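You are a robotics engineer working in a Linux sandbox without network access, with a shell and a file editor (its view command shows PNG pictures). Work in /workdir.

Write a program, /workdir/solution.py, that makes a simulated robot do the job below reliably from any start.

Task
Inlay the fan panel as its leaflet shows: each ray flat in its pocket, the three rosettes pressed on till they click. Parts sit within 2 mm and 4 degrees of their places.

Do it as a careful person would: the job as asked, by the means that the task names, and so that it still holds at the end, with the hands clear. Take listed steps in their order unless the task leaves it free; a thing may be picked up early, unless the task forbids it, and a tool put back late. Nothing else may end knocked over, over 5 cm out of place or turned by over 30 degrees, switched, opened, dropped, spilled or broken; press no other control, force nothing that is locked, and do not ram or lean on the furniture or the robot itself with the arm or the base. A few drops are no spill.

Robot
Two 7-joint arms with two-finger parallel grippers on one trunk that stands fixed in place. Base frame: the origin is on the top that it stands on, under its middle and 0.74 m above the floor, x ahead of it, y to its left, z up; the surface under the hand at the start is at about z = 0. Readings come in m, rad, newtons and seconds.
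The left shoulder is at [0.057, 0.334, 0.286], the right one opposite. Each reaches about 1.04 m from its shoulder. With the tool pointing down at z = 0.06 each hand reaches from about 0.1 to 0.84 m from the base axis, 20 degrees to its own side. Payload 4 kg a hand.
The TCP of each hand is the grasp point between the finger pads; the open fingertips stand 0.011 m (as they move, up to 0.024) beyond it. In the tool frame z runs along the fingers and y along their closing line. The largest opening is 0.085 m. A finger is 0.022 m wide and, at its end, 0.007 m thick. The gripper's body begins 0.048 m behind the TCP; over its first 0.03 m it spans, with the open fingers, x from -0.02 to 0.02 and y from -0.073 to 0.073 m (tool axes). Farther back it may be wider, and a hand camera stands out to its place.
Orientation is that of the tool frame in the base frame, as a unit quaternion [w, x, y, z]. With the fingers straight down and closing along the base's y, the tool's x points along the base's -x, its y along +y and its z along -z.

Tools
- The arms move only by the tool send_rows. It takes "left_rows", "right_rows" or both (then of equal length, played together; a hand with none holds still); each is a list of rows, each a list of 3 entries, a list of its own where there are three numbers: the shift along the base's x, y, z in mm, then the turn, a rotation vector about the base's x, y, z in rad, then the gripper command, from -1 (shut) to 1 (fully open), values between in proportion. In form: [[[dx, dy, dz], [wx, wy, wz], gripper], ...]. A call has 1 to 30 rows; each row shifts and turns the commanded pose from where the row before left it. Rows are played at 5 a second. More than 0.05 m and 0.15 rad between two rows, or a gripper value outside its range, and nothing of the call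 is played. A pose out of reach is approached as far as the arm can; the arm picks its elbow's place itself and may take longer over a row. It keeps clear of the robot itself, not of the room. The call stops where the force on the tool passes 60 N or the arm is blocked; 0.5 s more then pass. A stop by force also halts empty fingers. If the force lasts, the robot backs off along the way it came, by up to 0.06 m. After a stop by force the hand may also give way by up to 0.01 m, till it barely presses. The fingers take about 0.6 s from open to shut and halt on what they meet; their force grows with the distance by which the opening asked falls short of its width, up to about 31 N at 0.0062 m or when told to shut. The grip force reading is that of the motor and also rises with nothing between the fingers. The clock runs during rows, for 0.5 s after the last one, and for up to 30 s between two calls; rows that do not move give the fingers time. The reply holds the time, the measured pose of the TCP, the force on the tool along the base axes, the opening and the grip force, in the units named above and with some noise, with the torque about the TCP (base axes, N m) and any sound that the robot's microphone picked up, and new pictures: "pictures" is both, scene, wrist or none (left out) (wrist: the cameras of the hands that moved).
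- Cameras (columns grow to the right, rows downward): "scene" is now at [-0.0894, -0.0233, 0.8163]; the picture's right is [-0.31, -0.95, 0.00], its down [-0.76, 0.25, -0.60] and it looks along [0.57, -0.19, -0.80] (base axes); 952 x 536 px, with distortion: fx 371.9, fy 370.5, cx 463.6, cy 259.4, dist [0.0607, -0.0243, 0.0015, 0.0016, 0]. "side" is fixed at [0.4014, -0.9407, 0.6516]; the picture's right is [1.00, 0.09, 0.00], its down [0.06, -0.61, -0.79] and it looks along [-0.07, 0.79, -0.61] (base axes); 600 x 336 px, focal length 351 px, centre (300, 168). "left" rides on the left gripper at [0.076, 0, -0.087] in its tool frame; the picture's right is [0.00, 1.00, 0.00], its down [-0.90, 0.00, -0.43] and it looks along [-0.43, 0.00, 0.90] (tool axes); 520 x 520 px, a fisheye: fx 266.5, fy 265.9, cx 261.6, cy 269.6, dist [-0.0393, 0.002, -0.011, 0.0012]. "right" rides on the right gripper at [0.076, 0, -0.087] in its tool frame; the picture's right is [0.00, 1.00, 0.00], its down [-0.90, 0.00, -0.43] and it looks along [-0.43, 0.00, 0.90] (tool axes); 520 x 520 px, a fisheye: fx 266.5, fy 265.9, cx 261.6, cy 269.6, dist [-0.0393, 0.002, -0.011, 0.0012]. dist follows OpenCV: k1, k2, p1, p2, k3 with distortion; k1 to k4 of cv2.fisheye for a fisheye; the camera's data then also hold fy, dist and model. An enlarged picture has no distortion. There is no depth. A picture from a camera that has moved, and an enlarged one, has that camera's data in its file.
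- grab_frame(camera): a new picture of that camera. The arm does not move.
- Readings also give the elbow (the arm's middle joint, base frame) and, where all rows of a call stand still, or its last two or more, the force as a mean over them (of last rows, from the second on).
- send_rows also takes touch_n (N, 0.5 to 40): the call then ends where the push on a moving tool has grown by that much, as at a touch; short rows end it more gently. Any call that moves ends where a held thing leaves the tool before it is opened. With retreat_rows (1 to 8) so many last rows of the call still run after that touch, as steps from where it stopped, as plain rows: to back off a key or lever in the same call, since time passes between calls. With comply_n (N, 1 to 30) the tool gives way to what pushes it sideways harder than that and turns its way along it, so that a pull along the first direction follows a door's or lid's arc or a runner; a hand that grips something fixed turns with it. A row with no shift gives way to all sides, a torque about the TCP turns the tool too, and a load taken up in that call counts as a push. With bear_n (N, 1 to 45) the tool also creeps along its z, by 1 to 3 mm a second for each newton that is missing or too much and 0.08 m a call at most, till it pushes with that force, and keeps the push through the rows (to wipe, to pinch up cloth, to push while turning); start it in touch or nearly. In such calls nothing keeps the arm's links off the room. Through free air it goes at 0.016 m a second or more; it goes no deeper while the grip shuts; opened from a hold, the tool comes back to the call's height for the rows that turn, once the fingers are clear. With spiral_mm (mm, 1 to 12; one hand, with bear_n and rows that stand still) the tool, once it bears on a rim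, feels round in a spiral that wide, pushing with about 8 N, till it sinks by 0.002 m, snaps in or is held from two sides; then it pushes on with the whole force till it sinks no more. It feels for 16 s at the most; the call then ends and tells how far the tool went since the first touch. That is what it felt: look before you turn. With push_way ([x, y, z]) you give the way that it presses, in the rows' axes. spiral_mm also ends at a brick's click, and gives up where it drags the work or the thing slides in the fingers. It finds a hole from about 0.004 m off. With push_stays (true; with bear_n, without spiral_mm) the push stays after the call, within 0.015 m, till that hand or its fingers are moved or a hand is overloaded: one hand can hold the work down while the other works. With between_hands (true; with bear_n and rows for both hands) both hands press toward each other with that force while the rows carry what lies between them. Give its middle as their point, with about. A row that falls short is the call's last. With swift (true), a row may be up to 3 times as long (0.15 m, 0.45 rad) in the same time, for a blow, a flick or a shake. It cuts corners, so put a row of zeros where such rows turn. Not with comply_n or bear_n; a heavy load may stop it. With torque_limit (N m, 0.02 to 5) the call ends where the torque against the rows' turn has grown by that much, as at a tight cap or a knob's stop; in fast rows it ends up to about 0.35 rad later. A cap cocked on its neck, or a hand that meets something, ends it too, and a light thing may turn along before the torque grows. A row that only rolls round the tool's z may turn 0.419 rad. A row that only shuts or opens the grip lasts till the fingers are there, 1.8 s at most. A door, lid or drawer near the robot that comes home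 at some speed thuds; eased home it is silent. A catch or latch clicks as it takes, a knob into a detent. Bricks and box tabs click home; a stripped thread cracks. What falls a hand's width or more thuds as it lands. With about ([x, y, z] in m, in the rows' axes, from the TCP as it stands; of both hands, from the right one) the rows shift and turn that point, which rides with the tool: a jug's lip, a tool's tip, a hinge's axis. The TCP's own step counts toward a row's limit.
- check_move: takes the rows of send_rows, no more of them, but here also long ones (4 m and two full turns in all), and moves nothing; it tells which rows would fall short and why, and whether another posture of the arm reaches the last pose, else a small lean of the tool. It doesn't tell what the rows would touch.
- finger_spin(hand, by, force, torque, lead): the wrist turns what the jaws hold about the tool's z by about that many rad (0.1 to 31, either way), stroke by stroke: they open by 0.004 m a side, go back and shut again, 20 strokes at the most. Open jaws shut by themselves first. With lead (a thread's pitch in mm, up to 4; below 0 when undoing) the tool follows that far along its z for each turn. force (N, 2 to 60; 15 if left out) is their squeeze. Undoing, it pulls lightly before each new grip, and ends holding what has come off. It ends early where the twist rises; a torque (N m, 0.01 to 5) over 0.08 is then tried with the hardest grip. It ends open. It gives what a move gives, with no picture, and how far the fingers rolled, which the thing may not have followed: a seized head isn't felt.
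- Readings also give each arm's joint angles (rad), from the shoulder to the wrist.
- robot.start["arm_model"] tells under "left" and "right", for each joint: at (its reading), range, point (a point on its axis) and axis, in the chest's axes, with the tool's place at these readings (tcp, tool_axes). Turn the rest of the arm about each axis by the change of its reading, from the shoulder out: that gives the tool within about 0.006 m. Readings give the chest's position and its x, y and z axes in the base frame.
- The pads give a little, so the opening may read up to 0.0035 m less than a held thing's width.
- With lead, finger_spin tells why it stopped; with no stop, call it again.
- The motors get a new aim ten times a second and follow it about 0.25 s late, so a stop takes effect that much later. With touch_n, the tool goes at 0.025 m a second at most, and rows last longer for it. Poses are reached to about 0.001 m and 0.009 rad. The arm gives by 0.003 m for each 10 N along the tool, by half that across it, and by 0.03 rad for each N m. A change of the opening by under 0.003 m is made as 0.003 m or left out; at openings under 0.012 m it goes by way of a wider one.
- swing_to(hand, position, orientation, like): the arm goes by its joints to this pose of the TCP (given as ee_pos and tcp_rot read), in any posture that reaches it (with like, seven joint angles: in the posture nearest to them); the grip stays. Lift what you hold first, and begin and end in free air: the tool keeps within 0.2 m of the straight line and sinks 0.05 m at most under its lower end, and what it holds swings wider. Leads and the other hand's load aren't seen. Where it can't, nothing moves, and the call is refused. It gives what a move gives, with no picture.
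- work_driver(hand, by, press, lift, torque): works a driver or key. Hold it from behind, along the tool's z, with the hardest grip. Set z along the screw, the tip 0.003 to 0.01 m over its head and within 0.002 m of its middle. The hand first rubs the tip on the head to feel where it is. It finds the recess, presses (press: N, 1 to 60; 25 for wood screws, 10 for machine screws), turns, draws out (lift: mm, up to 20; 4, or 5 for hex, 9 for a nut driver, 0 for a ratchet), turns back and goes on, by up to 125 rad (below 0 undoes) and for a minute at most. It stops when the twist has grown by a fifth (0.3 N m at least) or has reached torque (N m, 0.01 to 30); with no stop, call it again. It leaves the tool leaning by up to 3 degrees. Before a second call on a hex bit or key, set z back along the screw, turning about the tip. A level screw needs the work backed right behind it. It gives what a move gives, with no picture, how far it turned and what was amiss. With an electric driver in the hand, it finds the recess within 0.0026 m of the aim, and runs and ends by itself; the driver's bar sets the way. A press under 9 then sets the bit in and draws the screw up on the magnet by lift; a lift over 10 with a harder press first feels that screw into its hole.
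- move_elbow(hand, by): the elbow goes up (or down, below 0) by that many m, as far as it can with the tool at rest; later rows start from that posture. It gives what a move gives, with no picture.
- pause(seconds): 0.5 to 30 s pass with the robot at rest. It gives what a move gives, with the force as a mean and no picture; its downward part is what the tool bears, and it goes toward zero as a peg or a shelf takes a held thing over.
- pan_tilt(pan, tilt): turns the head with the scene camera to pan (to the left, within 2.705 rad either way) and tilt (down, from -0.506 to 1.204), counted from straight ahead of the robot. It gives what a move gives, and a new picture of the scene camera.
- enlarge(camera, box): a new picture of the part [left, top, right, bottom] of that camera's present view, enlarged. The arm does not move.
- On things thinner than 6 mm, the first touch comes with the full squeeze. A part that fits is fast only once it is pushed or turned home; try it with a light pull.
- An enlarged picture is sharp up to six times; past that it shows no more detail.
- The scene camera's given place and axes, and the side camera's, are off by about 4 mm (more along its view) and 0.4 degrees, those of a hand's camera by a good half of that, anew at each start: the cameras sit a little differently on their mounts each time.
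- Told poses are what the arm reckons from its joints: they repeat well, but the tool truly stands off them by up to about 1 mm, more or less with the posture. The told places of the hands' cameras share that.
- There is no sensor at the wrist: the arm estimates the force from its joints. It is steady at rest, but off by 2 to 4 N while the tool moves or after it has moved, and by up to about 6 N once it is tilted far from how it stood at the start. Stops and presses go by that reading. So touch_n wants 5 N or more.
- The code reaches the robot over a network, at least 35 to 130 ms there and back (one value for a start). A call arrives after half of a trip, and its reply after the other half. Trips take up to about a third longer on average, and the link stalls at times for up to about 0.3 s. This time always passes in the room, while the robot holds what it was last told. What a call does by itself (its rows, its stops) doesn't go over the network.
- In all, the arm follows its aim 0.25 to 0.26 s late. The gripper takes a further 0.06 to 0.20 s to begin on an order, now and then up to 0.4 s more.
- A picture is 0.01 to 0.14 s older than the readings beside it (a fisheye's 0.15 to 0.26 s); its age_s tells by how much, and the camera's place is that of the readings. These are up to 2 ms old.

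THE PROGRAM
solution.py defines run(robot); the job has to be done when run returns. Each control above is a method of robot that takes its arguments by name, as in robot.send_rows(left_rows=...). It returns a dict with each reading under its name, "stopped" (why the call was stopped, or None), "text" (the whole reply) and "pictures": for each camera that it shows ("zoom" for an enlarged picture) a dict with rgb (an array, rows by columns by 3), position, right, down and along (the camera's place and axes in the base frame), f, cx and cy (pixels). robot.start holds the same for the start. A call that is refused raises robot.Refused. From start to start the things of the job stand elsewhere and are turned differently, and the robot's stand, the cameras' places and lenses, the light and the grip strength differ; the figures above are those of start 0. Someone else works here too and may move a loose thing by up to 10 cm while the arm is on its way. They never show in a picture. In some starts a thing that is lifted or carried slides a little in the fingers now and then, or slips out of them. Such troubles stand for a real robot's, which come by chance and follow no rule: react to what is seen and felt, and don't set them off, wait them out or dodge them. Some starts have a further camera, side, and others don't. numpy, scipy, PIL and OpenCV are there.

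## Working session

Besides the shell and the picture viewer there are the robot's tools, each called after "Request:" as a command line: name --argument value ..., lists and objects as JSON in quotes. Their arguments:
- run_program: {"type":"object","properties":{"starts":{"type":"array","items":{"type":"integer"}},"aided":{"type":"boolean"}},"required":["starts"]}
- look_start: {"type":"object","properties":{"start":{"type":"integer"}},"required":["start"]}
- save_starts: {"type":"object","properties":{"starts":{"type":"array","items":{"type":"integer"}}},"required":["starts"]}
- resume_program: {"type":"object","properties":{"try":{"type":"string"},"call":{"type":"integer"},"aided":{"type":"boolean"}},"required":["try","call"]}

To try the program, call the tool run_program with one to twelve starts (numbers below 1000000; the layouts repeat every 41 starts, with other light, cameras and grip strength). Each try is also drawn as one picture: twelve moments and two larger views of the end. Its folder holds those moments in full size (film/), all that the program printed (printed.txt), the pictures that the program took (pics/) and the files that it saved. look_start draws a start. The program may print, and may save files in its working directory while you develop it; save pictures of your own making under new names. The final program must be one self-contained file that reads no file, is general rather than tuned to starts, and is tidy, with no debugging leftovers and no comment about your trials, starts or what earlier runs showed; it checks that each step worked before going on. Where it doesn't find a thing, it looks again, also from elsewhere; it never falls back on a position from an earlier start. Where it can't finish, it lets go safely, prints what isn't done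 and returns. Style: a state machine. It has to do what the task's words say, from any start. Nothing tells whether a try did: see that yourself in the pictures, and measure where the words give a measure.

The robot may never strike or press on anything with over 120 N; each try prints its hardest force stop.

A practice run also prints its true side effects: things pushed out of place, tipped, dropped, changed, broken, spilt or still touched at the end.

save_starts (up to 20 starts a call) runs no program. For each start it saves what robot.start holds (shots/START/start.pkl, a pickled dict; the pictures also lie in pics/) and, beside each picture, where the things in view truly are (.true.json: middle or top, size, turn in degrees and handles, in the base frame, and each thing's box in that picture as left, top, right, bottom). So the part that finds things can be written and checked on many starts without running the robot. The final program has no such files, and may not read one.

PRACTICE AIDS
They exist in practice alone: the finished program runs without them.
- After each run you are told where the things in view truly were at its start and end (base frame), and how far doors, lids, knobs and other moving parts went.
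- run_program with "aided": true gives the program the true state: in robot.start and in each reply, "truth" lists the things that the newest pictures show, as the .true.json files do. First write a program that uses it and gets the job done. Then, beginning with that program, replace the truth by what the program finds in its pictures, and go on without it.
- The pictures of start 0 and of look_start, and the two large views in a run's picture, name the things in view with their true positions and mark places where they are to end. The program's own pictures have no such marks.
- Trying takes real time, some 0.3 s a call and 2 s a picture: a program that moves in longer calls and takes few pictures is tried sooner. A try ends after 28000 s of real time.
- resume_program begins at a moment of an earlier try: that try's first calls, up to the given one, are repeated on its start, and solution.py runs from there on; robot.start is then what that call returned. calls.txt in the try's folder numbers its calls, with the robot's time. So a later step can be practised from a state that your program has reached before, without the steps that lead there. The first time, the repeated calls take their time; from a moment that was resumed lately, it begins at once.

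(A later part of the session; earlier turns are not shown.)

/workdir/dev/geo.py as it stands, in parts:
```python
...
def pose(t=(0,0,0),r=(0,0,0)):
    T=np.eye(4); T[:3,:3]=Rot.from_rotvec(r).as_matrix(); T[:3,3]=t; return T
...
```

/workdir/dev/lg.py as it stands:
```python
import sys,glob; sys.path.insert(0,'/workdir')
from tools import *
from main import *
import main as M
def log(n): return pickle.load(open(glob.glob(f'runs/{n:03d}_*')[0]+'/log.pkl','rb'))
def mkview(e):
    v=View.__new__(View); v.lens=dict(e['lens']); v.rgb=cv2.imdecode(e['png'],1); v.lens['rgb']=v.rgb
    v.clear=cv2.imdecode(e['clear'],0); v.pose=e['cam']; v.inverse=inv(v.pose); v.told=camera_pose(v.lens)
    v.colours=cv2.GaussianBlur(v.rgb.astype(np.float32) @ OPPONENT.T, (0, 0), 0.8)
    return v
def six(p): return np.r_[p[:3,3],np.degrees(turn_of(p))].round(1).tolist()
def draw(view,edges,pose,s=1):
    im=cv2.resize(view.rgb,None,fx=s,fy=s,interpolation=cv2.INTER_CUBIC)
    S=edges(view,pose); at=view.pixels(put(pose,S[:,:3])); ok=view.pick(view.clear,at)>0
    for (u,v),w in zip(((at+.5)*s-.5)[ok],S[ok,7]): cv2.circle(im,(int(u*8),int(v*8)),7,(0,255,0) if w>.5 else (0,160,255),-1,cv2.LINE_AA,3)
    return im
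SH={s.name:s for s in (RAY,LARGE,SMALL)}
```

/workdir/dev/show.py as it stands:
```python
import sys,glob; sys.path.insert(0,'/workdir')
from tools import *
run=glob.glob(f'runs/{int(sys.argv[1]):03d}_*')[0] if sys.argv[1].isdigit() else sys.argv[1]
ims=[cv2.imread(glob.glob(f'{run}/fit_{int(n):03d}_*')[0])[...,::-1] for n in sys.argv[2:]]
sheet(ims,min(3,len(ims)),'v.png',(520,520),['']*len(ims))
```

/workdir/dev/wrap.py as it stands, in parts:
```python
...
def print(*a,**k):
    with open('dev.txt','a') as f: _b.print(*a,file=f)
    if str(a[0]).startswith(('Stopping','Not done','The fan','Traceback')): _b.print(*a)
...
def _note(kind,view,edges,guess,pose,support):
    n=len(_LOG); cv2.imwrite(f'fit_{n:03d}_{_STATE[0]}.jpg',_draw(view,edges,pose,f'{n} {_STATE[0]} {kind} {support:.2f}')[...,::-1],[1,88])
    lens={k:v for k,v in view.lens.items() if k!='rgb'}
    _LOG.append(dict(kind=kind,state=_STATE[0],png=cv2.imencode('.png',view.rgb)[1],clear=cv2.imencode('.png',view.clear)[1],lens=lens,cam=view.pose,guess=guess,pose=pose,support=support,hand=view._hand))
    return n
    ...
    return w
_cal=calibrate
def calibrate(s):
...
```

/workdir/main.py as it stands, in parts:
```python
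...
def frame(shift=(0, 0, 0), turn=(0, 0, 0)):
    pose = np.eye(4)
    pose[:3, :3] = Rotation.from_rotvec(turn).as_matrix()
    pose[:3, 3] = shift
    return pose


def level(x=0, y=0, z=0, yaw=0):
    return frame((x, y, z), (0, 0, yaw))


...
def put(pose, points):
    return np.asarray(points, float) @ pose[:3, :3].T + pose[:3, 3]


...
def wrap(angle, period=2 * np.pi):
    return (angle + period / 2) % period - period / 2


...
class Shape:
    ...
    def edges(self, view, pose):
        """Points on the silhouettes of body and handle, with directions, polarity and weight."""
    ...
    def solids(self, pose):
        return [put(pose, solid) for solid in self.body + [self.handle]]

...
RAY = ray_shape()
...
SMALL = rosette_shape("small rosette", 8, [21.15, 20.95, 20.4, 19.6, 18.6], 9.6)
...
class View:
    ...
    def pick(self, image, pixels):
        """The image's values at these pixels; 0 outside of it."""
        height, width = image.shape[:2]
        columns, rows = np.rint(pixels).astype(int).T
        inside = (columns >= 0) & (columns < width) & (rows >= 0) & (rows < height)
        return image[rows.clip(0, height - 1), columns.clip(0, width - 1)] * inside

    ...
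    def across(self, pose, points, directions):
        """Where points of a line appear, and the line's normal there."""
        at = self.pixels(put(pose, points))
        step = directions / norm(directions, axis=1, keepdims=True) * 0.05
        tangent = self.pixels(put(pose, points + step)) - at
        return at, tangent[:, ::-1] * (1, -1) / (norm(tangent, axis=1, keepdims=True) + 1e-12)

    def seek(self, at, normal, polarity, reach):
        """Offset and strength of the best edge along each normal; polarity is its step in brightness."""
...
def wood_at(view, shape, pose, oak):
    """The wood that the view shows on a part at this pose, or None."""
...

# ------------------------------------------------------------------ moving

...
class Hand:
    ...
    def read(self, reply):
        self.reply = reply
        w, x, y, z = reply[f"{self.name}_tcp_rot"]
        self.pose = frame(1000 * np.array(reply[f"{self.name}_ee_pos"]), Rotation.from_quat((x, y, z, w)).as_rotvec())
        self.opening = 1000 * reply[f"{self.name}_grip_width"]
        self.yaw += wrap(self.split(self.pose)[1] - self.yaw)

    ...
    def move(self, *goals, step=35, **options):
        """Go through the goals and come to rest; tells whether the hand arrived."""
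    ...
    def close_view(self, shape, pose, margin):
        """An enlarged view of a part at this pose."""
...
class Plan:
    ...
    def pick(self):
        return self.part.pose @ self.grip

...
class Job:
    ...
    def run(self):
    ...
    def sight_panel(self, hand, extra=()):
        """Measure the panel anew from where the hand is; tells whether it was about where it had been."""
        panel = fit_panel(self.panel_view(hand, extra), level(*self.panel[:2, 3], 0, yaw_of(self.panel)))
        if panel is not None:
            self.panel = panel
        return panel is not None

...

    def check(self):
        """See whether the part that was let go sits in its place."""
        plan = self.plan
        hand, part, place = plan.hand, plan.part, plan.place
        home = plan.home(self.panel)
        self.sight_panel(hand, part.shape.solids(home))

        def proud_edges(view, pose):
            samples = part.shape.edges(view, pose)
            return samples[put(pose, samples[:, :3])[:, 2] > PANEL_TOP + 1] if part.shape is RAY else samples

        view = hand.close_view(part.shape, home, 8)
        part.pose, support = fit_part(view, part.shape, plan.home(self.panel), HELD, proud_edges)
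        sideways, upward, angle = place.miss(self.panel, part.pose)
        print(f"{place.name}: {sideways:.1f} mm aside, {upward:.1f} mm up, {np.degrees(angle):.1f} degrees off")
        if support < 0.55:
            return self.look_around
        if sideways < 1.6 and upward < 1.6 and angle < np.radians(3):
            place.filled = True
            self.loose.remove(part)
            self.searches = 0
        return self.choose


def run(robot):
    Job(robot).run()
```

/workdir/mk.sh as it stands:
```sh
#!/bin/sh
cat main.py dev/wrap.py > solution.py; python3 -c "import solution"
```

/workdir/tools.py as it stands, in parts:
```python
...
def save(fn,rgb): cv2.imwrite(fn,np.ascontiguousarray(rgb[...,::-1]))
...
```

View /workdir/v.png

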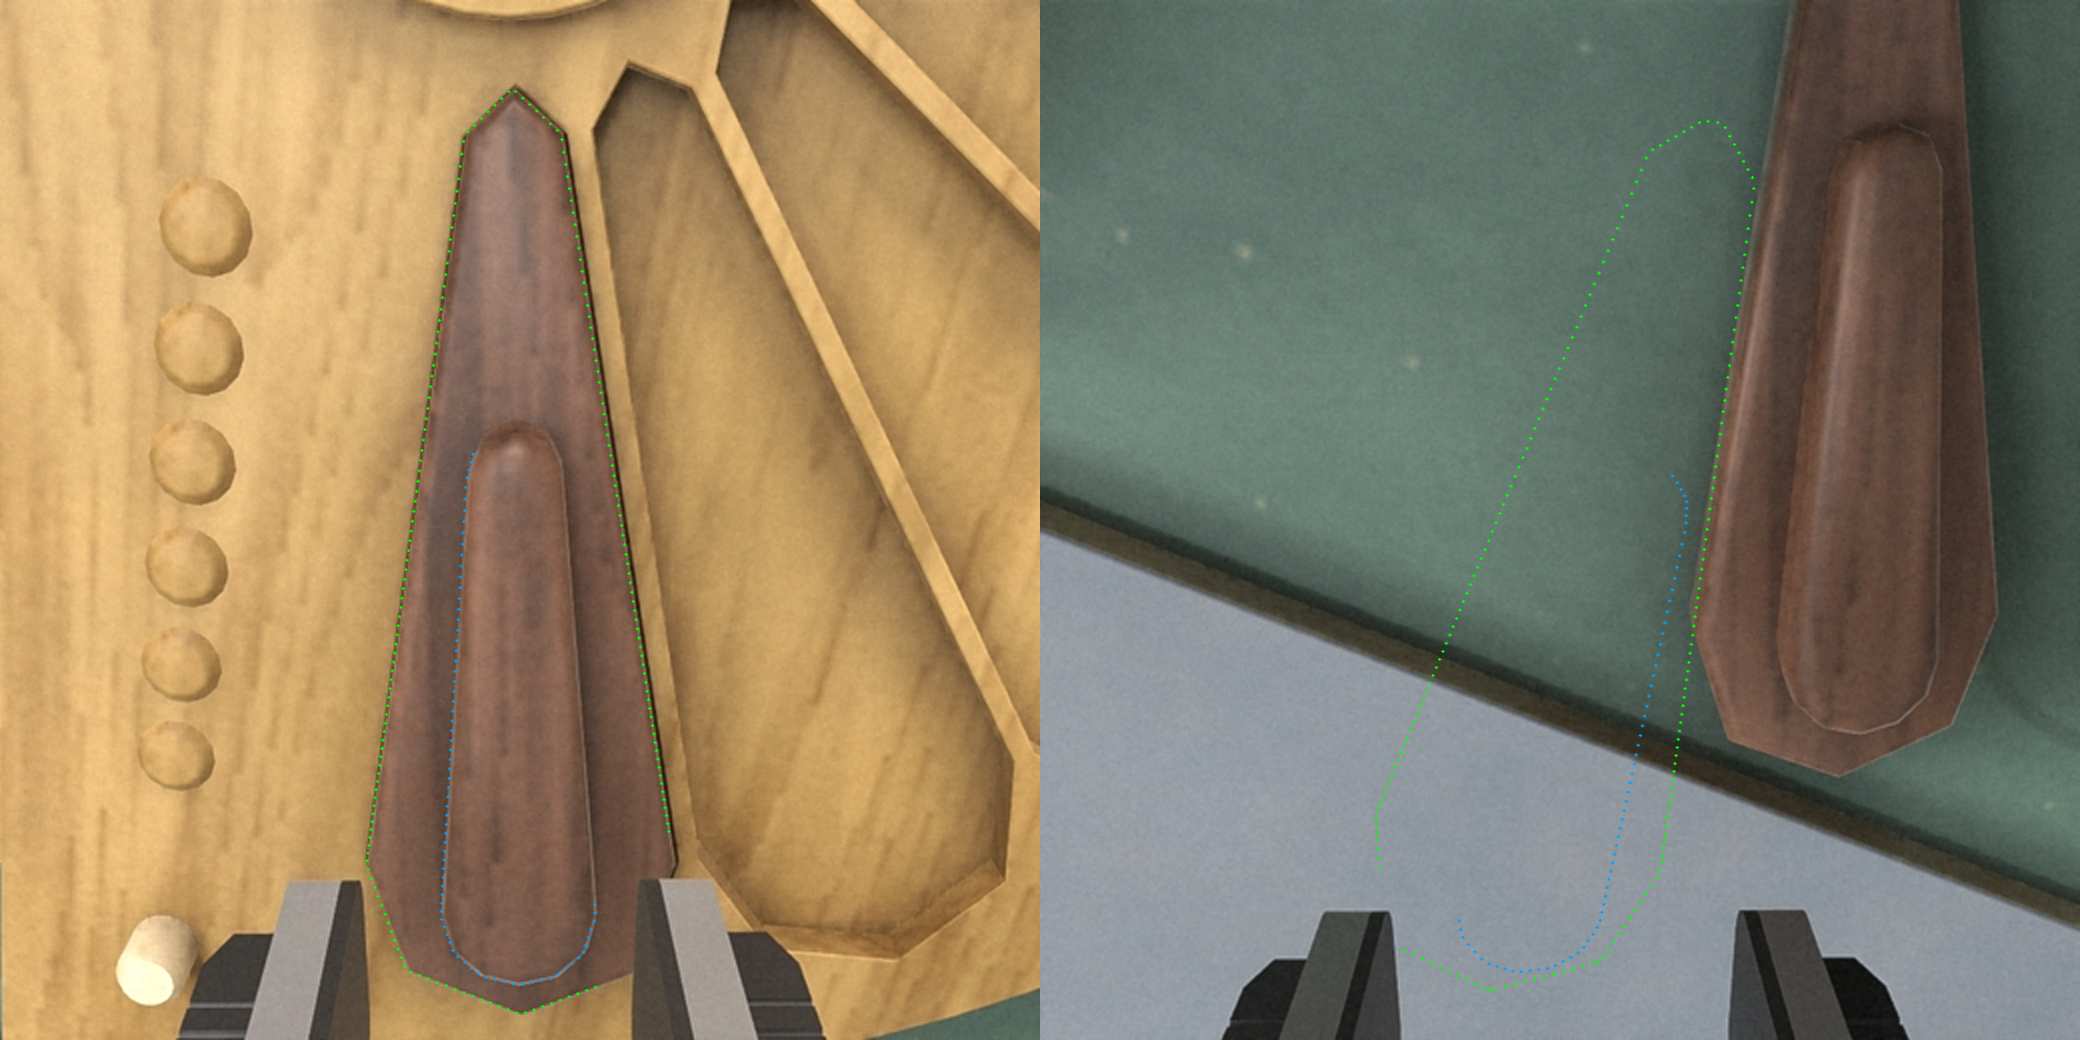

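```bash
cd /workdir; python3 - <<'E'
s=open('main.py').read()
a=s.index('    def check(self):'); b=s.index('def run(robot):')
s=s[:a]+'''    def check(self):
        """See from straight above whether the part that was let go sits in its place."""
        plan = self.plan
        hand, part, place = plan.hand, plan.part, plan.place
        home = plan.home(self.panel)
        eye = (hand.pose @ hand.mount)[:3, 3]
        aside = (home[:3, 3] - eye) * (1, 1, 0)
        hand.move(frame(aside * max(1 - 30 / norm(aside), 0)) @ hand.pose)
        self.sight_panel(hand, part.shape.solids(home))
        home = plan.home(self.panel)
        view = hand.close_view(part.shape, home, 8)
        if outline_miss(view, part.shape, home) < 1.1 and wood_at(view, part.shape, home, hand.oak) == part.wood:
            place.filled = True
            self.loose.remove(part)
            self.searches = 0
        else:
            part.pose = home
        return self.choose


'''+s[b:]
a=s.index('# ------------------------------------------------------------------ moving')
s=s[:a]+'''def outline_miss(view, shape, pose):
    """By how many mm the picture's edges stand off a part's outline at this pose, in the worst stretch."""
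    samples = shape.edges(view, pose)
    at, normal = view.across(pose, samples[:, :3], samples[:, 3:6])
    seen = (view.pick(view.clear, at) > 0) & (samples[:, 7] == 1)
    if seen.sum() < 25:
        return np.inf
    scale = view.lens["f"] / put(view.inverse, pose[:3, 3])[2]
    offset, strength = view.seek(at[seen], normal[seen], samples[seen, 6], np.rint(2.6 * scale))
    misses = np.where(strength > 2.5, np.abs(offset) / scale, 3)
    x, y = samples[seen, :2].T
    stretches = np.digitize(x, (-56, -10, 38) if shape is RAY else (0,)) * 2 + (y > 0)
    return max(np.median(misses[stretches == stretch]) for stretch in set(stretches)
               if (stretches == stretch).sum() > 3)


'''+s[a:]
open('main.py','w').write(s)
w=open('dev/wrap.py').read()
w=w.replace("_cal=calibrate","""_om=outline_miss
def outline_miss(view,shape,pose):
    m=_om(view,shape,pose); n=_note(shape.name,view,shape.edges,pose,pose,m); print(f'    #{n} {shape.name} miss {m:.2f}'); return m
_cal=calibrate""")
open('dev/wrap.py','w').write(w)
E
cat > dev/x.py <<'E'
from lg import *
L=log(9)
for n,e in enumerate(L):
    if e['state']=='check' and e['kind']=='ray':
        v=mkview(e); print(n,[round(outline_miss(v,RAY,e['guess']@d),2) for d in (level(),level(2),level(-2),level(0,1.7),level(0,0,7),frame((0,0,3.5),(0,.056,0))@level(-1.7))])
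E
python3 dev/x.py; ./mk.sh
```

```text
20 [np.float64(0.91), np.float64(2.11), np.float64(1.79), np.float64(2.22), np.float64(1.54), np.float64(1.25)]
30 [np.float64(0.8), np.float64(2.43), np.float64(1.5), np.float64(2.42), np.float64(1.74), np.float64(0.94)]
55 [np.float64(0.68), np.float64(2.03), np.float64(2.01), np.float64(2.38), np.float64(3.0), np.float64(0.97)]
70 [np.float64(1.02), np.float64(2.19), np.float64(1.65), np.float64(2.29), np.float64(1.56), np.float64(1.11)]
86 [np.float64(0.96), np.float64(2.08), np.float64(1.77), np.float64(2.23), np.float64(2.68), np.float64(1.19)]
```

Request:
run_program --starts '[0]' --aided true

```text
start 0: the program ran to its end; ended at 444 s after 388 calls; force stops 0; side effects: none; picture: runs/010_start0/film.png
truly, at the start (base frame, m): fan panel middle [0.322, -0.054, 0.021], turned -87.0 degrees; walnut ray middle [0.355, 0.24, 0.021], turned -90.0 degrees; lime ray middle [0.245, -0.333, 0.021], turned 90.0 degrees; cherry ray middle [0.216, 0.217, 0.021], turned -108.0 degrees; lime ray middle [0.415, 0.24, 0.021], turned 90.0 degrees; walnut ray middle [0.528, -0.365, 0.018], turned -157.0 degrees; lime ray middle [0.408, -0.493, 0.021], turned 58.0 degrees; cherry ray middle [0.315, -0.333, 0.021], turned -90.0 degrees; lime ray middle [0.295, 0.24, 0.021], turned 90.0 degrees; walnut ray middle [0.475, 0.24, 0.021], turned -90.0 degrees; large rosette middle [0.201, -0.472, 0.02], turned 111.0 degrees; small rosette middle [0.255, 0.36, 0.02], turned -90.0 degrees; small rosette middle [0.381, 0.357, 0.02], turned 141.0 degrees; fan panel leaflet middle [0.62, -0.05, 0.133], turned -90.0 degrees; ray board middle [0.355, 0.285, 0.005], turned -90.0 degrees; duster middle [0.557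, 0.492, 0.018], its own corners [[0.616, 0.549, 0.003], [0.659, 0.472, 0.007], [0.42, 0.44, 0.001], [0.588, 0.565, 0.009]], 31% lying open
truly, at the end (base frame, m): fan panel middle [0.322, -0.054, 0.021], turned -87.0 degrees; walnut ray middle [0.273, 0.042, 0.032], turned 83.0 degrees; lime ray middle [0.356, -0.087, 0.032], turned -17.0 degrees; cherry ray middle [0.334, 0.011, 0.032], turned 43.0 degrees; lime ray middle [0.306, 0.032, 0.032], turned 63.0 degrees; walnut ray middle [0.283, -0.154, 0.032], turned -77.0 degrees; lime ray middle [0.353, -0.018, 0.032], turned 23.0 degrees; cherry ray middle [0.34, -0.117, 0.032], turned -37.0 degrees; lime ray middle [0.315, -0.141, 0.032], turned -57.0 degrees; walnut ray middle [0.36, -0.053, 0.032], turned 3.0 degrees; large rosette middle [0.261, -0.057, 0.043], turned 123.0 degrees; small rosette middle [0.226, 0.099, 0.039], turned -86.0 degrees; small rosette middle [0.242, -0.216, 0.039], turned 139.0 degrees; orange t-shirt middle [0.291, 0.527, 0.043], its own corners (two of the hem, then the upper outer ends) [[0.3, 0.433, 0.004], [0.274, 0.537, 0.002], [0.419, 0.447, 0.011], [0.225, 0.462, 0.001]], the middle of its top edge [0.324, 0.637, 0.004], 12% lying open; rosette board middle [0.355, -0.385, 0.005], turned -90.0 degrees; duster middle [0.557, 0.492, 0.018], its own corners [[0.616, 0.549, 0.003], [0.659, 0.472, 0.007], [0.42, 0.44, 0.001], [0.588, 0.565, 0.009]], 31% lying open
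The fan panel is inlaid.
```

```bash
cd /workdir; grep -n "miss\|approach \|retry\|lost" runs/010_start0/dev.txt | cut -c1-150; grep -n -A75 "approach .* large" runs/010_start0/dev.txt | cut -c1-900
```

```text
17:[50] approach right walnut ray in pocket 1 cost 2 from [ 526. -364.    6.] lean 6
39:    #23 ray miss 0.90
42:[83] approach left walnut ray in pocket 5 cost 4 from [476. 238.   9.] lean 3
58:    #31 ray miss 0.85
61:[105] approach left walnut ray in pocket 9 cost 4 from [355. 239.  10.] lean 3
98:    #58 ray miss 0.99
101:[152] approach right cherry ray in pocket 3 cost 1 from [ 315. -332.    8.] lean 9
119:    #67 ray miss 0.47
122:[172] approach right cherry ray in pocket 7 cost 12 from [217. 215.   8.] lean 1
140:    #77 ray miss 0.48
143:[202] approach left lime ray in pocket 8 cost 1 from [416. 239.   7.] lean 4
159:    #85 ray miss 0.56
162:[225] approach right lime ray in pocket 6 cost 3 from [ 408. -493.    7.] lean 4
176:[243] retry 
186:    #97 ray miss 0.18
189:[256] approach left lime ray in pocket 4 cost 9 from [ 245. -332.    8.] lean 3
205:    #105 ray miss 1.04
208:[286] approach right lime ray in pocket 2 cost 12 from [297. 238.   6.] lean 5
226:    #114 ray miss 0.40
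229:[333] approach right large rosette cost 11 from [ 201. -472.    8.] lean 10
270:    #122 large rosette miss 0.38
273:[361] approach left right small rosette cost 0 from [381. 357.   6.] lean 2
314:    #130 small rosette miss 0.79
317:[385] approach left left small rosette cost 10 from [256. 359.   5.] lean 10
361:    #141 small rosette miss 1.59
363:[415] approach left left small rosette cost 0 from [226.  99.  27.] lean 0
406:    #150 small rosette miss 0.87
229:[333] approach right large rosette cost 11 from [ 201. -472.    8.] lean 10
230-    #115 large rosette sup 1.00 moved [1.4, -0.3, 1.4, 0.4, 0.7, 0.1] at [ 202.2 -471.6    9.2] yaw 21.3 tilt 0.1 w 48.4
231-      tone cherry [-0.16  0.24  0.02]
232-[336] grasp 
233-    send r {'touch_n': 8} -> None [ 203.9 -475.    43.7] F [ 1.5 -0.1  1.4] {}
234-    #116 large rosette sup 1.00 moved [1.8, -0.9, -0.3, -0.3, -1.0, -0.2] at [ 203.6 -471.1    9.3] yaw 21.4 tilt 1.1 w 29.9
235-[340] carry 
236-    #117 large rosette sup 0.99 moved [0.0, -0.1, -0.0, 0.1, 0.1, -0.0] at [261.1 -57.8  61.6] yaw 32.5 tilt 0.3 w 29.9
237-[345] align 
238-    #118 panel sup 0.99 [261.6, -56.4, 0.0, 0.0, -0.0, -87.2]
239-    #119 large rosette sup 0.95 moved [0.0, 0.0, -0.0, -0.0, 0.0, -0.0] at [261.2 -56.4  46.3] yaw 33.0 tilt 0.4 w 29.9
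240-    #120 panel sup 0.98 [261.8, -56.2, 0.2, 0.0, -0.1, -87.2]
241-[346] press_on 
242-    send r {'touch_n': 8} -> None [262.8 -59.9  67.9] F [ 2.2 -1.4  3. ] {}
243-    send r {'bear_n': 30, 'push_way': [0, 0, -1]} -> None [263.3 -60.   66. ] F [ 1.3 -6.  28.8] {'heard': 'snap'}
244-t: 351.6
245-left_ee_pos: [0.3812, 0.5199, 0.2989]
246-left_tcp_rot: [-0.002, 0.881, -0.473, 0.0]
247-left_wrist_force: [-2.0, 0.5, 0.6]
248-left_mean force: [-1.97, 0.53, 0.62]
249-left_wrist_torque: [-0.06, -0.2, -0.15]
250-left_grip_width: 0.0268
251-left_gripper_force: 0.0
252-left_joint angles: [-1.477, 0.59, -1.522, 1.67, 0.595, 1.459, 0.876]
253-left_elbow: [0.07, 0.5589, 0.6392]
254-right_ee_pos: [0.2633, -0.06, 0.066]
255-right_tcp_rot: [-0.08, 0.474, 0.876, 0.039]
256-right_wrist_force: [1.3, -6.0, 28.8]
257-right_mean force: [1.38, -5.68, 26.14]
258-right_wrist_torque: [-0.02, -0.1, 0.06]
259-right_grip_width: 0.0299
260-right_gripper_force: 30.9
261-right_joint angles: [-0.026, 0.92, -1.234, 2.208, 1.094, 0.789, 0.253]
262-right_elbow: [0.3911, -0.3481, 0.5451]
263-right joints allow a turn about the tool's z of: [5.585, -2.967]
264-chest position: [-0.0001, 0.0001, 0.2858]
265-chest axes: [[1.0, 0.0, 0.0002], [0.0, 1.0, -0.0001], [-0.0002, 0.0001, 1.0]]
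266-head pan, tilt: [-0.319, 0.934]
267-heard: snap
268-[355] check 
269-    #121 panel sup 0.99 [261.6, -56.2, 0.2, -0.0, -0.0, -87.1]
270-    #122 large rosette miss 0.38
271-      tone cherry [-0.16  0.23 -0.02]
272-[356] choose 
273-[361] approach left right small rosette cost 0 from [381. 357.   6.] lean 2
274-    #123 small rosette sup 0.95 moved [-1.2, 0.5, 2.4, -2.1, -0.5, -0.0] at [379.9 356.9   8.4] yaw 6.1 tilt 0.1 w 36.9
275-      tone walnut [-0.71  0.04 -0.29]
276-[364] grasp 
277-    send l {'touch_n': 8} -> None [380.2 357.4  41.3] F [1.5 0.2 1.7] {}
278-    #124 small rosette sup 0.93 moved [0.4, 0.2, 1.2, 0.3, 0.7, 0.2] at [379.8 356.6   9. ] yaw 6.3 tilt 0.6 w 18.5
279-[368] carry 
280-    #125 small rosette sup 0.97 moved [-0.0, 0.0, -0.0, -0.0, -0.0, 0.1] at [ 241.9 -214.6   61.8] yaw 3.1 tilt 0.2 w 18.5
281-[373] align 
282-    #126 panel sup 0.97 [260.4, -57.5, -0.2, -0.0, -0.0, -87.2]
283-    #127 small rosette sup 0.93 moved [-0.0, 0.0, -0.0, -0.1, 0.0, 0.1] at [ 241.4 -216.6   40.7] yaw 3.1 tilt 0.1 w 18.5
284-    #128 panel sup 0.97 [260.2, -57.3, -0.3, 0.0, -0.0, -87.2]
285-[375] press_on 
286-    send l {'touch_n': 8} -> None [ 240.7 -216.2   60.4] F [2.1 3.8 3.9] {}
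287-    send l {'bear_n': 30, 'push_way': [0, 0, -1]} -> None [ 241.6 -216.6   56.3] F [ 0.3 11.3 29.2] {'heard': 'snap'}
288-t: 380.3
289-left_ee_pos: [0.2416, -0.2166, 0.0563]
290-left_tcp_rot: [-0.002, 0.878, -0.479, 0.008]
291-left_wrist_force: [0.3, 11.3, 29.2]
292-left_mean force: [0.62, 10.04, 24.05]
293-left_wrist_torque: [0.14, 0.41, -0.08]
294-left_grip_width: 0.0185
295-left_gripper_force: 30.9
296-left_joint angles: [0.857, 1.047, -0.836, 1.323, 0.815, 1.114, -0.794]
297-left_elbow: [0.303, 0.0608, 0.4999]
298-right_ee_pos: [0.3807, -0.5197, 0.2989]
299-right_tcp_rot: [0.001, 0.48, 0.877, 0.001]
300-right_wrist_force: [-0.4, 0.9, 0.9]
301-right_mean force: [-0.46, 0.91, 0.94]
302-right_wrist_torque: [-0.07, -0.17, 0.01]
303-right_grip_width: 0.0369
304-right_gripper_force: 0.0
```

View /workdir/runs/010_start0/film.png

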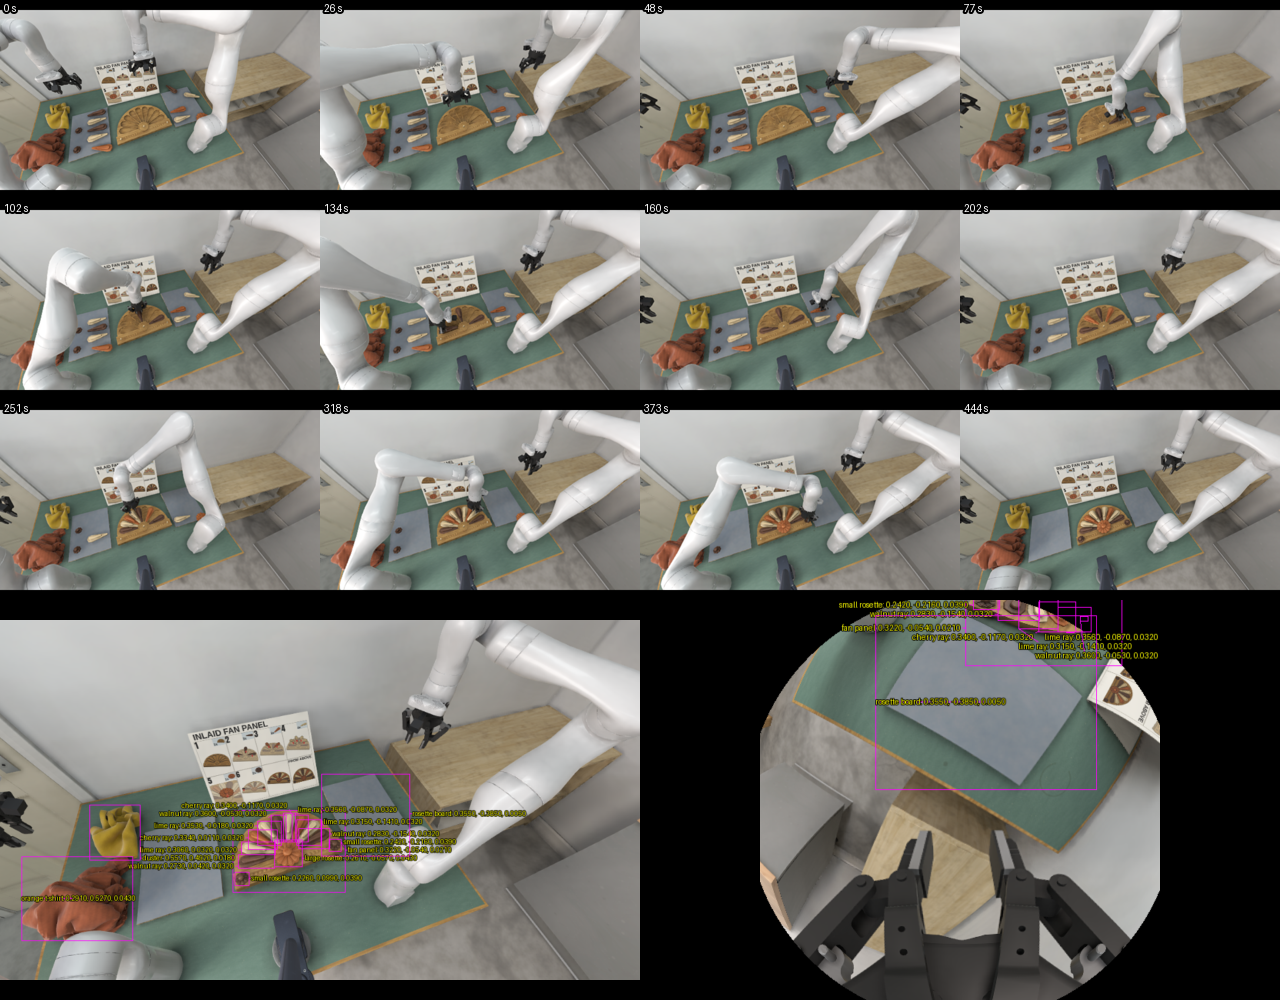

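```bash
cd /workdir; sed -n '61,100p;162,188p' runs/010_start0/dev.txt | cut -c1-220; sed -n '317,420p' runs/010_start0/dev.txt | grep -v "^left_\|^right_\|^chest\|^head\|^t:" | cut -c1-250; python3 dev/show.py 10 35 38 105 141 130 122
```

```text
[105] approach left walnut ray in pocket 9 cost 4 from [355. 239.  10.] lean 3
    #32 ray sup 0.90 moved [0.5, 0.2, -0.4, 3.6, 0.8, -0.1] at [355.5 238.9   9.2] yaw -90.0 tilt 1.0 w 38.0
      tone walnut [-0.41  0.04 -0.28]
[109] grasp 
    send l {'touch_n': 8} -> None [355.3 220.4  45.8] F [1.4 0.5 1. ] {}
    #33 ray sup 0.98 moved [-1.8, -0.8, -0.2, -0.4, 0.1, 0.3] at [355.9 239.2   9.3] yaw -89.5 tilt 0.8 w 19.5
[114] carry 
    #34 ray sup 1.00 moved [0.1, -0.1, -1.1, -0.0, -1.3, -0.0] at [272.1  41.9  61. ] yaw 82.8 tilt 1.2 w 19.5
[121] align 
    #35 panel sup 0.99 [260.9, -57.6, -0.2, 0.1, -0.1, -87.2]
    #36 ray sup 0.94 moved [0.0, -0.2, -0.7, -0.3, -0.9, -0.2] at [272.9  41.5  32.3] yaw 82.7 tilt 1.3 w 19.5
    #37 panel sup 0.93 [260.9, -57.3, -0.4, 0.2, 0.0, -87.2]
    #38 ray sup 0.86 moved [-0.2, 1.0, 3.3, 3.1, 2.9, 0.3] at [273.   40.4  36.7] yaw 83.0 tilt 4.2 w 19.5
    #39 panel sup 0.92 [260.8, -57.6, -0.3, 0.2, 0.0, -87.2]
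    #40 ray sup 0.95 moved [-0.3, -0.2, -1.7, -0.6, -1.8, 0.0] at [272.5  41.6  31. ] yaw 82.9 tilt 2.0 w 19.5
    #41 panel sup 0.93 [260.9, -57.4, -0.3, 0.1, 0.0, -87.2]
    #42 ray sup 0.98 moved [0.5, -0.4, -1.0, -0.9, -0.4, -0.1] at [274.9  41.8  32.2] yaw 82.8 tilt 1.1 w 19.5
    #43 panel sup 0.98 [261.0, -57.4, -0.2, 0.1, 0.0, -87.2]
    #44 ray sup 0.90 moved [-0.1, 0.5, 2.2, 1.0, 2.1, 0.1] at [272.4  41.4  35.1] yaw 82.9 tilt 1.9 w 19.5
    #45 panel sup 0.93 [260.7, -57.4, -0.5, 0.1, 0.0, -87.2]
    #46 ray sup 0.91 moved [0.3, -0.5, -2.4, -1.0, -2.3, -0.1] at [274.1  40.7  31. ] yaw 82.8 tilt 2.2 w 19.5
[131] carry 
    #47 ray sup 0.96 moved [0.1, -0.2, -0.8, -0.8, -1.0, 0.1] at [273.2  42.5  60.8] yaw 82.9 tilt 1.8 w 19.5
[132] align 
    #48 panel sup 0.96 [260.9, -57.4, -0.4, 0.1, -0.0, -87.2]
    #49 ray sup 0.83 moved [-0.1, -0.3, 0.4, -0.6, 0.6, -0.1] at [273.7  41.5  33. ] yaw 82.7 tilt 0.9 w 19.5
    #50 panel sup 0.93 [261.3, -57.5, -0.4, 0.2, 0.0, -87.2]
    #51 ray sup 0.96 moved [0.0, 0.8, 0.8, 2.2, 0.5, 0.4] at [272.7  41.5  33.7] yaw 83.1 tilt 2.2 w 19.5
    #52 panel sup 0.92 [260.7, -57.3, -0.5, 0.2, 0.0, -87.2]
    #53 ray sup 0.95 moved [0.1, -0.9, -1.4, -2.3, -1.3, -0.4] at [273.4  41.6  31. ] yaw 82.2 tilt 3.0 w 19.5
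    #54 panel sup 0.92 [261.0, -57.4, -0.4, 0.2, 0.0, -87.2]
    #55 ray sup 0.95 moved [-0.0, -0.0, 0.6, -0.1, 0.7, 0.0] at [272.7  42.1  33.3] yaw 83.2 tilt 0.4 w 19.5
    #56 panel sup 0.92 [261.1, -57.4, -0.3, 0.2, 0.0, -87.2]
[140] lay_in 
    send l {'touch_n': 8} -> None [275.8  62.4  57.5] F [ 0.2 -0.3  2.1] {}
[146] check 
    #57 panel sup 0.95 [261.0, -57.6, -0.5, 0.2, -0.0, -87.2]
    #58 ray miss 0.99
      tone walnut [-0.34  0.02 -0.33]
[147] choose 
[225] approach right lime ray in pocket 6 cost 3 from [ 408. -493.    7.] lean 4
    #86 ray sup 1.00 moved [0.3, -0.2, 2.2, 4.4, -0.9, 0.1] at [ 408.3 -492.9    9.2] yaw 58.1 tilt 0.3 w 38.5
      tone lime [ 0.32 -0.13 -0.23]
[228] grasp 
    send r {'touch_n': 8} -> None [ 418.  -477.3   46.1] F [ 0.7 -0.2  1.4] {}
    #87 ray sup 0.99 moved [-0.9, -1.2, -0.7, -0.1, -0.4, -0.7] at [ 408.7 -493.6    9.1] yaw 57.4 tilt 0.2 w 19.5
[233] carry 
    #88 ray sup 0.97 moved [0.0, -0.0, 0.1, -0.1, 0.0, -0.0] at [353.1 -18.7  61.7] yaw 22.9 tilt 0.5 w 19.5
[237] align 
    #89 panel sup 0.98 [261.1, -56.8, 0.2, 0.1, 0.1, -87.1]
    #90 ray sup 0.98 moved [0.0, 0.0, -0.1, 0.1, -0.0, 0.0] at [352.8 -18.2  33.4] yaw 22.9 tilt 0.1 w 19.5
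    #91 panel sup 0.94 [261.1, -56.7, 0.2, 0.1, 0.0, -87.1]
[239] lay_in 
    send r {'touch_n': 8} -> stopped in row 4 (right hand): the force on the tool changed by as much as was asked; the commanded pose now lies on the row's line, as far along as the tool got [370.6 -10.5  63.4] F [ 0.2 -
[243] retry 
    #92 ray sup 0.99 moved [0.1, 0.0, -0.0, 0.0, -0.1, 0.0] at [353.  -16.7  46.4] yaw 22.8 tilt 0.5 w 19.5
[243] align 
    #93 panel sup 0.96 [261.2, -56.6, -0.1, 0.1, 0.0, -87.1]
    #94 ray sup 0.98 moved [-0.0, -0.0, -0.0, -0.0, 0.0, 0.0] at [353.3 -18.7  33.2] yaw 23.3 tilt 0.3 w 19.5
    #95 panel sup 0.92 [261.3, -56.9, 0.4, 0.1, 0.0, -87.1]
[245] lay_in 
    send r {'touch_n': 8} -> None [370.4 -10.4  57.4] F [ 1.9 -3.   3.5] {}
[251] check 
    #96 panel sup 0.96 [261.1, -56.9, -0.0, -0.0, 0.1, -87.1]
    #97 ray miss 0.18
      tone lime [ 0.36 -0.14 -0.24]
[252] choose 
[385] approach left left small rosette cost 10 from [256. 359.   5.] lean 10
    #131 small rosette sup 0.62 moved [1.4, 1.1, 2.5, -0.7, 5.9, 0.1] at [255.9 360.4   7.8] yaw 44.8 tilt 5.3 w 37.2
      tone walnut [-0.63  0.03 -0.29]
    #132 small rosette sup 0.70 moved [-0.2, 0.2, -0.1, -0.1, -0.6, 0.1] at [255.6 360.5   7.7] yaw 44.8 tilt 4.8 w 37.2
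      tone walnut [-0.59  0.04 -0.3 ]
[392] grasp 
    send l {'touch_n': 8} -> None [259.8 364.2  41. ] F [0.4 1.2 1.1] {}
    #133 small rosette sup 0.77 moved [-1.4, -0.6, 3.9, -0.2, 2.9, 0.1] at [255.4 359.7  11.3] yaw 45.2 tilt 7.6 w 18.7
[397] carry 
    #134 small rosette sup 0.99 moved [0.4, -0.1, -2.3, -0.2, -7.8, -0.1] at [225.1  98.6  59.9] yaw 47.5 tilt 7.8 w 18.7
[401] align 
    #135 panel sup 1.00 [260.8, -57.2, 0.0, -0.0, -0.0, -87.1]
    #136 small rosette sup 0.93 moved [-0.0, -0.0, -0.1, -0.1, 0.0, -0.0] at [224.7  99.5  41. ] yaw 47.9 tilt 0.5 w 18.7
    #137 panel sup 0.97 [258.7, -58.5, 1.6, 0.1, -0.0, -87.2]
    #138 small rosette sup 0.93 moved [0.0, 0.0, -0.0, -0.0, 0.0, 0.0] at [224.2  97.6  42. ] yaw 47.9 tilt 0.2 w 18.7
    #139 panel sup 0.97 [258.2, -58.4, 1.7, 0.2, -0.0, -87.2]
[405] press_on 
    send l {'touch_n': 8} -> stopped in row 5 (left hand): the force on the tool changed by as much as was asked; the commanded pose now lies on the row's line, as far along as the tool got [227.9 102.3  68.1] F [-1.4 -1.9  0.6] {}
    send l {'bear_n': 30, 'push_way': [0, 0, -1]} -> None [228.1 101.8  68.2] F [-3.7  3.7 31.3] {}
left joints allow a turn about the tool's z of: [3.142, -5.934]
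[414] check 
    #140 panel sup 0.98 [261.1, -57.7, -0.1, -0.0, -0.0, -87.1]
    #141 small rosette miss 1.59
[415] choose 
[415] approach left left small rosette cost 0 from [226.  99.  27.] lean 0
    #142 small rosette sup 0.87 moved [-2.1, 1.3, 7.9, -8.6, -21.7, 0.6] at [223.9  98.   34.7] yaw 50.2 tilt 23.3 w 37.7
      tone walnut [-0.56  0.04 -0.31]
    #143 small rosette sup 0.87 moved [-0.3, 0.8, 0.3, 0.1, -0.4, -0.1] at [223.1  98.3  34.8] yaw 50.2 tilt 23.6 w 37.7
      tone walnut [-0.65  0.03 -0.29]
[421] grasp 
    send l {'touch_n': 8} -> None [210.9  92.8  65.8] F [ 1.5 -0.1  1.7] {}
    #144 small rosette sup 0.74 moved [0.3, -0.4, -0.1, 0.1, 0.2, 0.2] at [222.6  98.2  35.3] yaw 50.2 tilt 23.4 w 18.5
[425] carry 
    #145 small rosette sup 0.96 moved [0.1, -0.0, -0.1, -0.4, -0.1, -0.1] at [226.3  98.6  61.3] yaw 47.9 tilt 0.4 w 18.5
[428] align 
    #146 panel sup 1.00 [260.5, -57.8, 0.1, 0.0, 0.0, -87.2]
    #147 small rosette sup 0.94 moved [-0.0, 0.0, 0.1, 0.3, 0.1, 0.2] at [226.1  99.   42. ] yaw 48.0 tilt 0.4 w 18.5
    #148 panel sup 1.00 [260.7, -57.7, 0.2, 0.0, -0.0, -87.3]
[429] press_on 
    send l {'touch_n': 8} -> None [225.9  99.2  61.8] F [0.6 0.4 4.8] {}
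    send l {'bear_n': 30, 'push_way': [0, 0, -1]} -> None [225.9  99.   56.3] F [ 0.4  3.4 29.7] {'heard': 'snap'}
left joints allow a turn about the tool's z of: [3.665, -5.236]
heard: snap
[438] check 
    #149 panel sup 0.98 [260.4, -57.7, -0.0, 0.0, -0.0, -87.2]
    #150 small rosette miss 0.87
      tone walnut [-0.63  0.03 -0.29]
[440] choose 
The fan panel is inlaid.
PANEL [260.4, -57.7, -0.0, 0.0, -0.0, -87.2]
```

View /workdir/v.png

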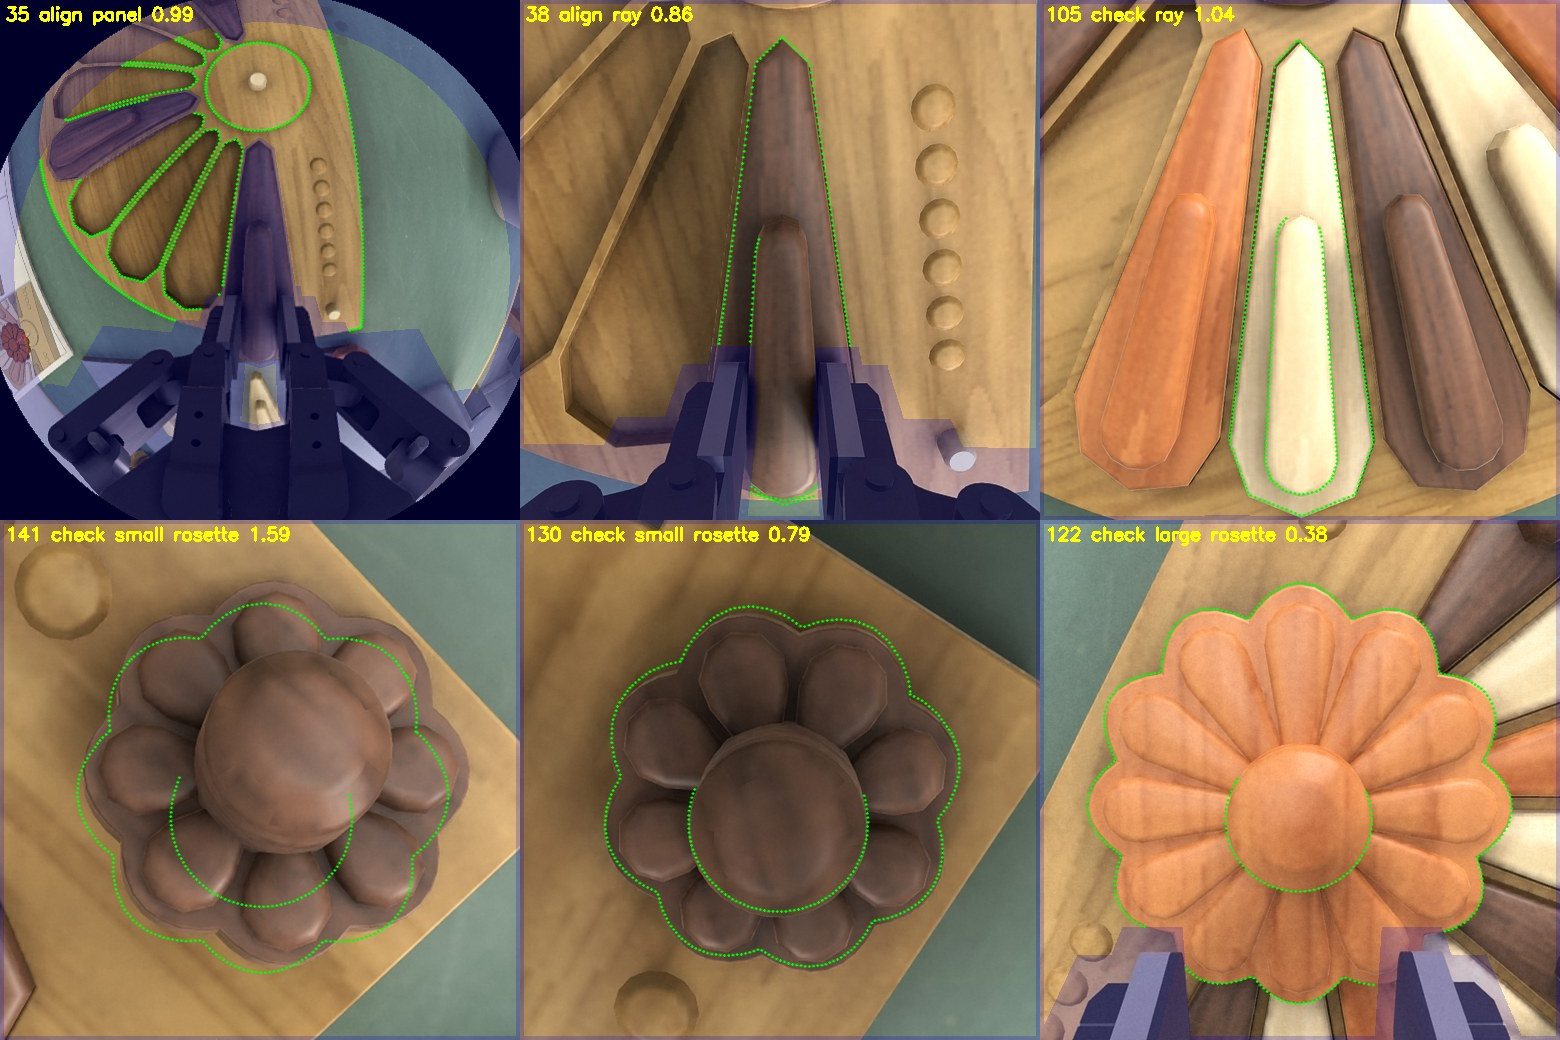

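```bash
cd /workdir; cat > dev/x.py <<'E'
from lg import *
L=log(10)
a=draw(mkview(L[38]),RAY.edges,L[38]['pose'],2)[:, 260:780]; b=draw(mkview(L[137]),panel_edges,L[137]['pose'],2)
c=draw(mkview(L[131]),SMALL.edges,L[131]['pose'],1); d=draw(mkview(L[133]),SMALL.edges,L[133]['pose'],1)
save('v.png',np.hstack([a,b,np.vstack([c,d])]))
E
python3 dev/x.py
```

```text
(no output)
```

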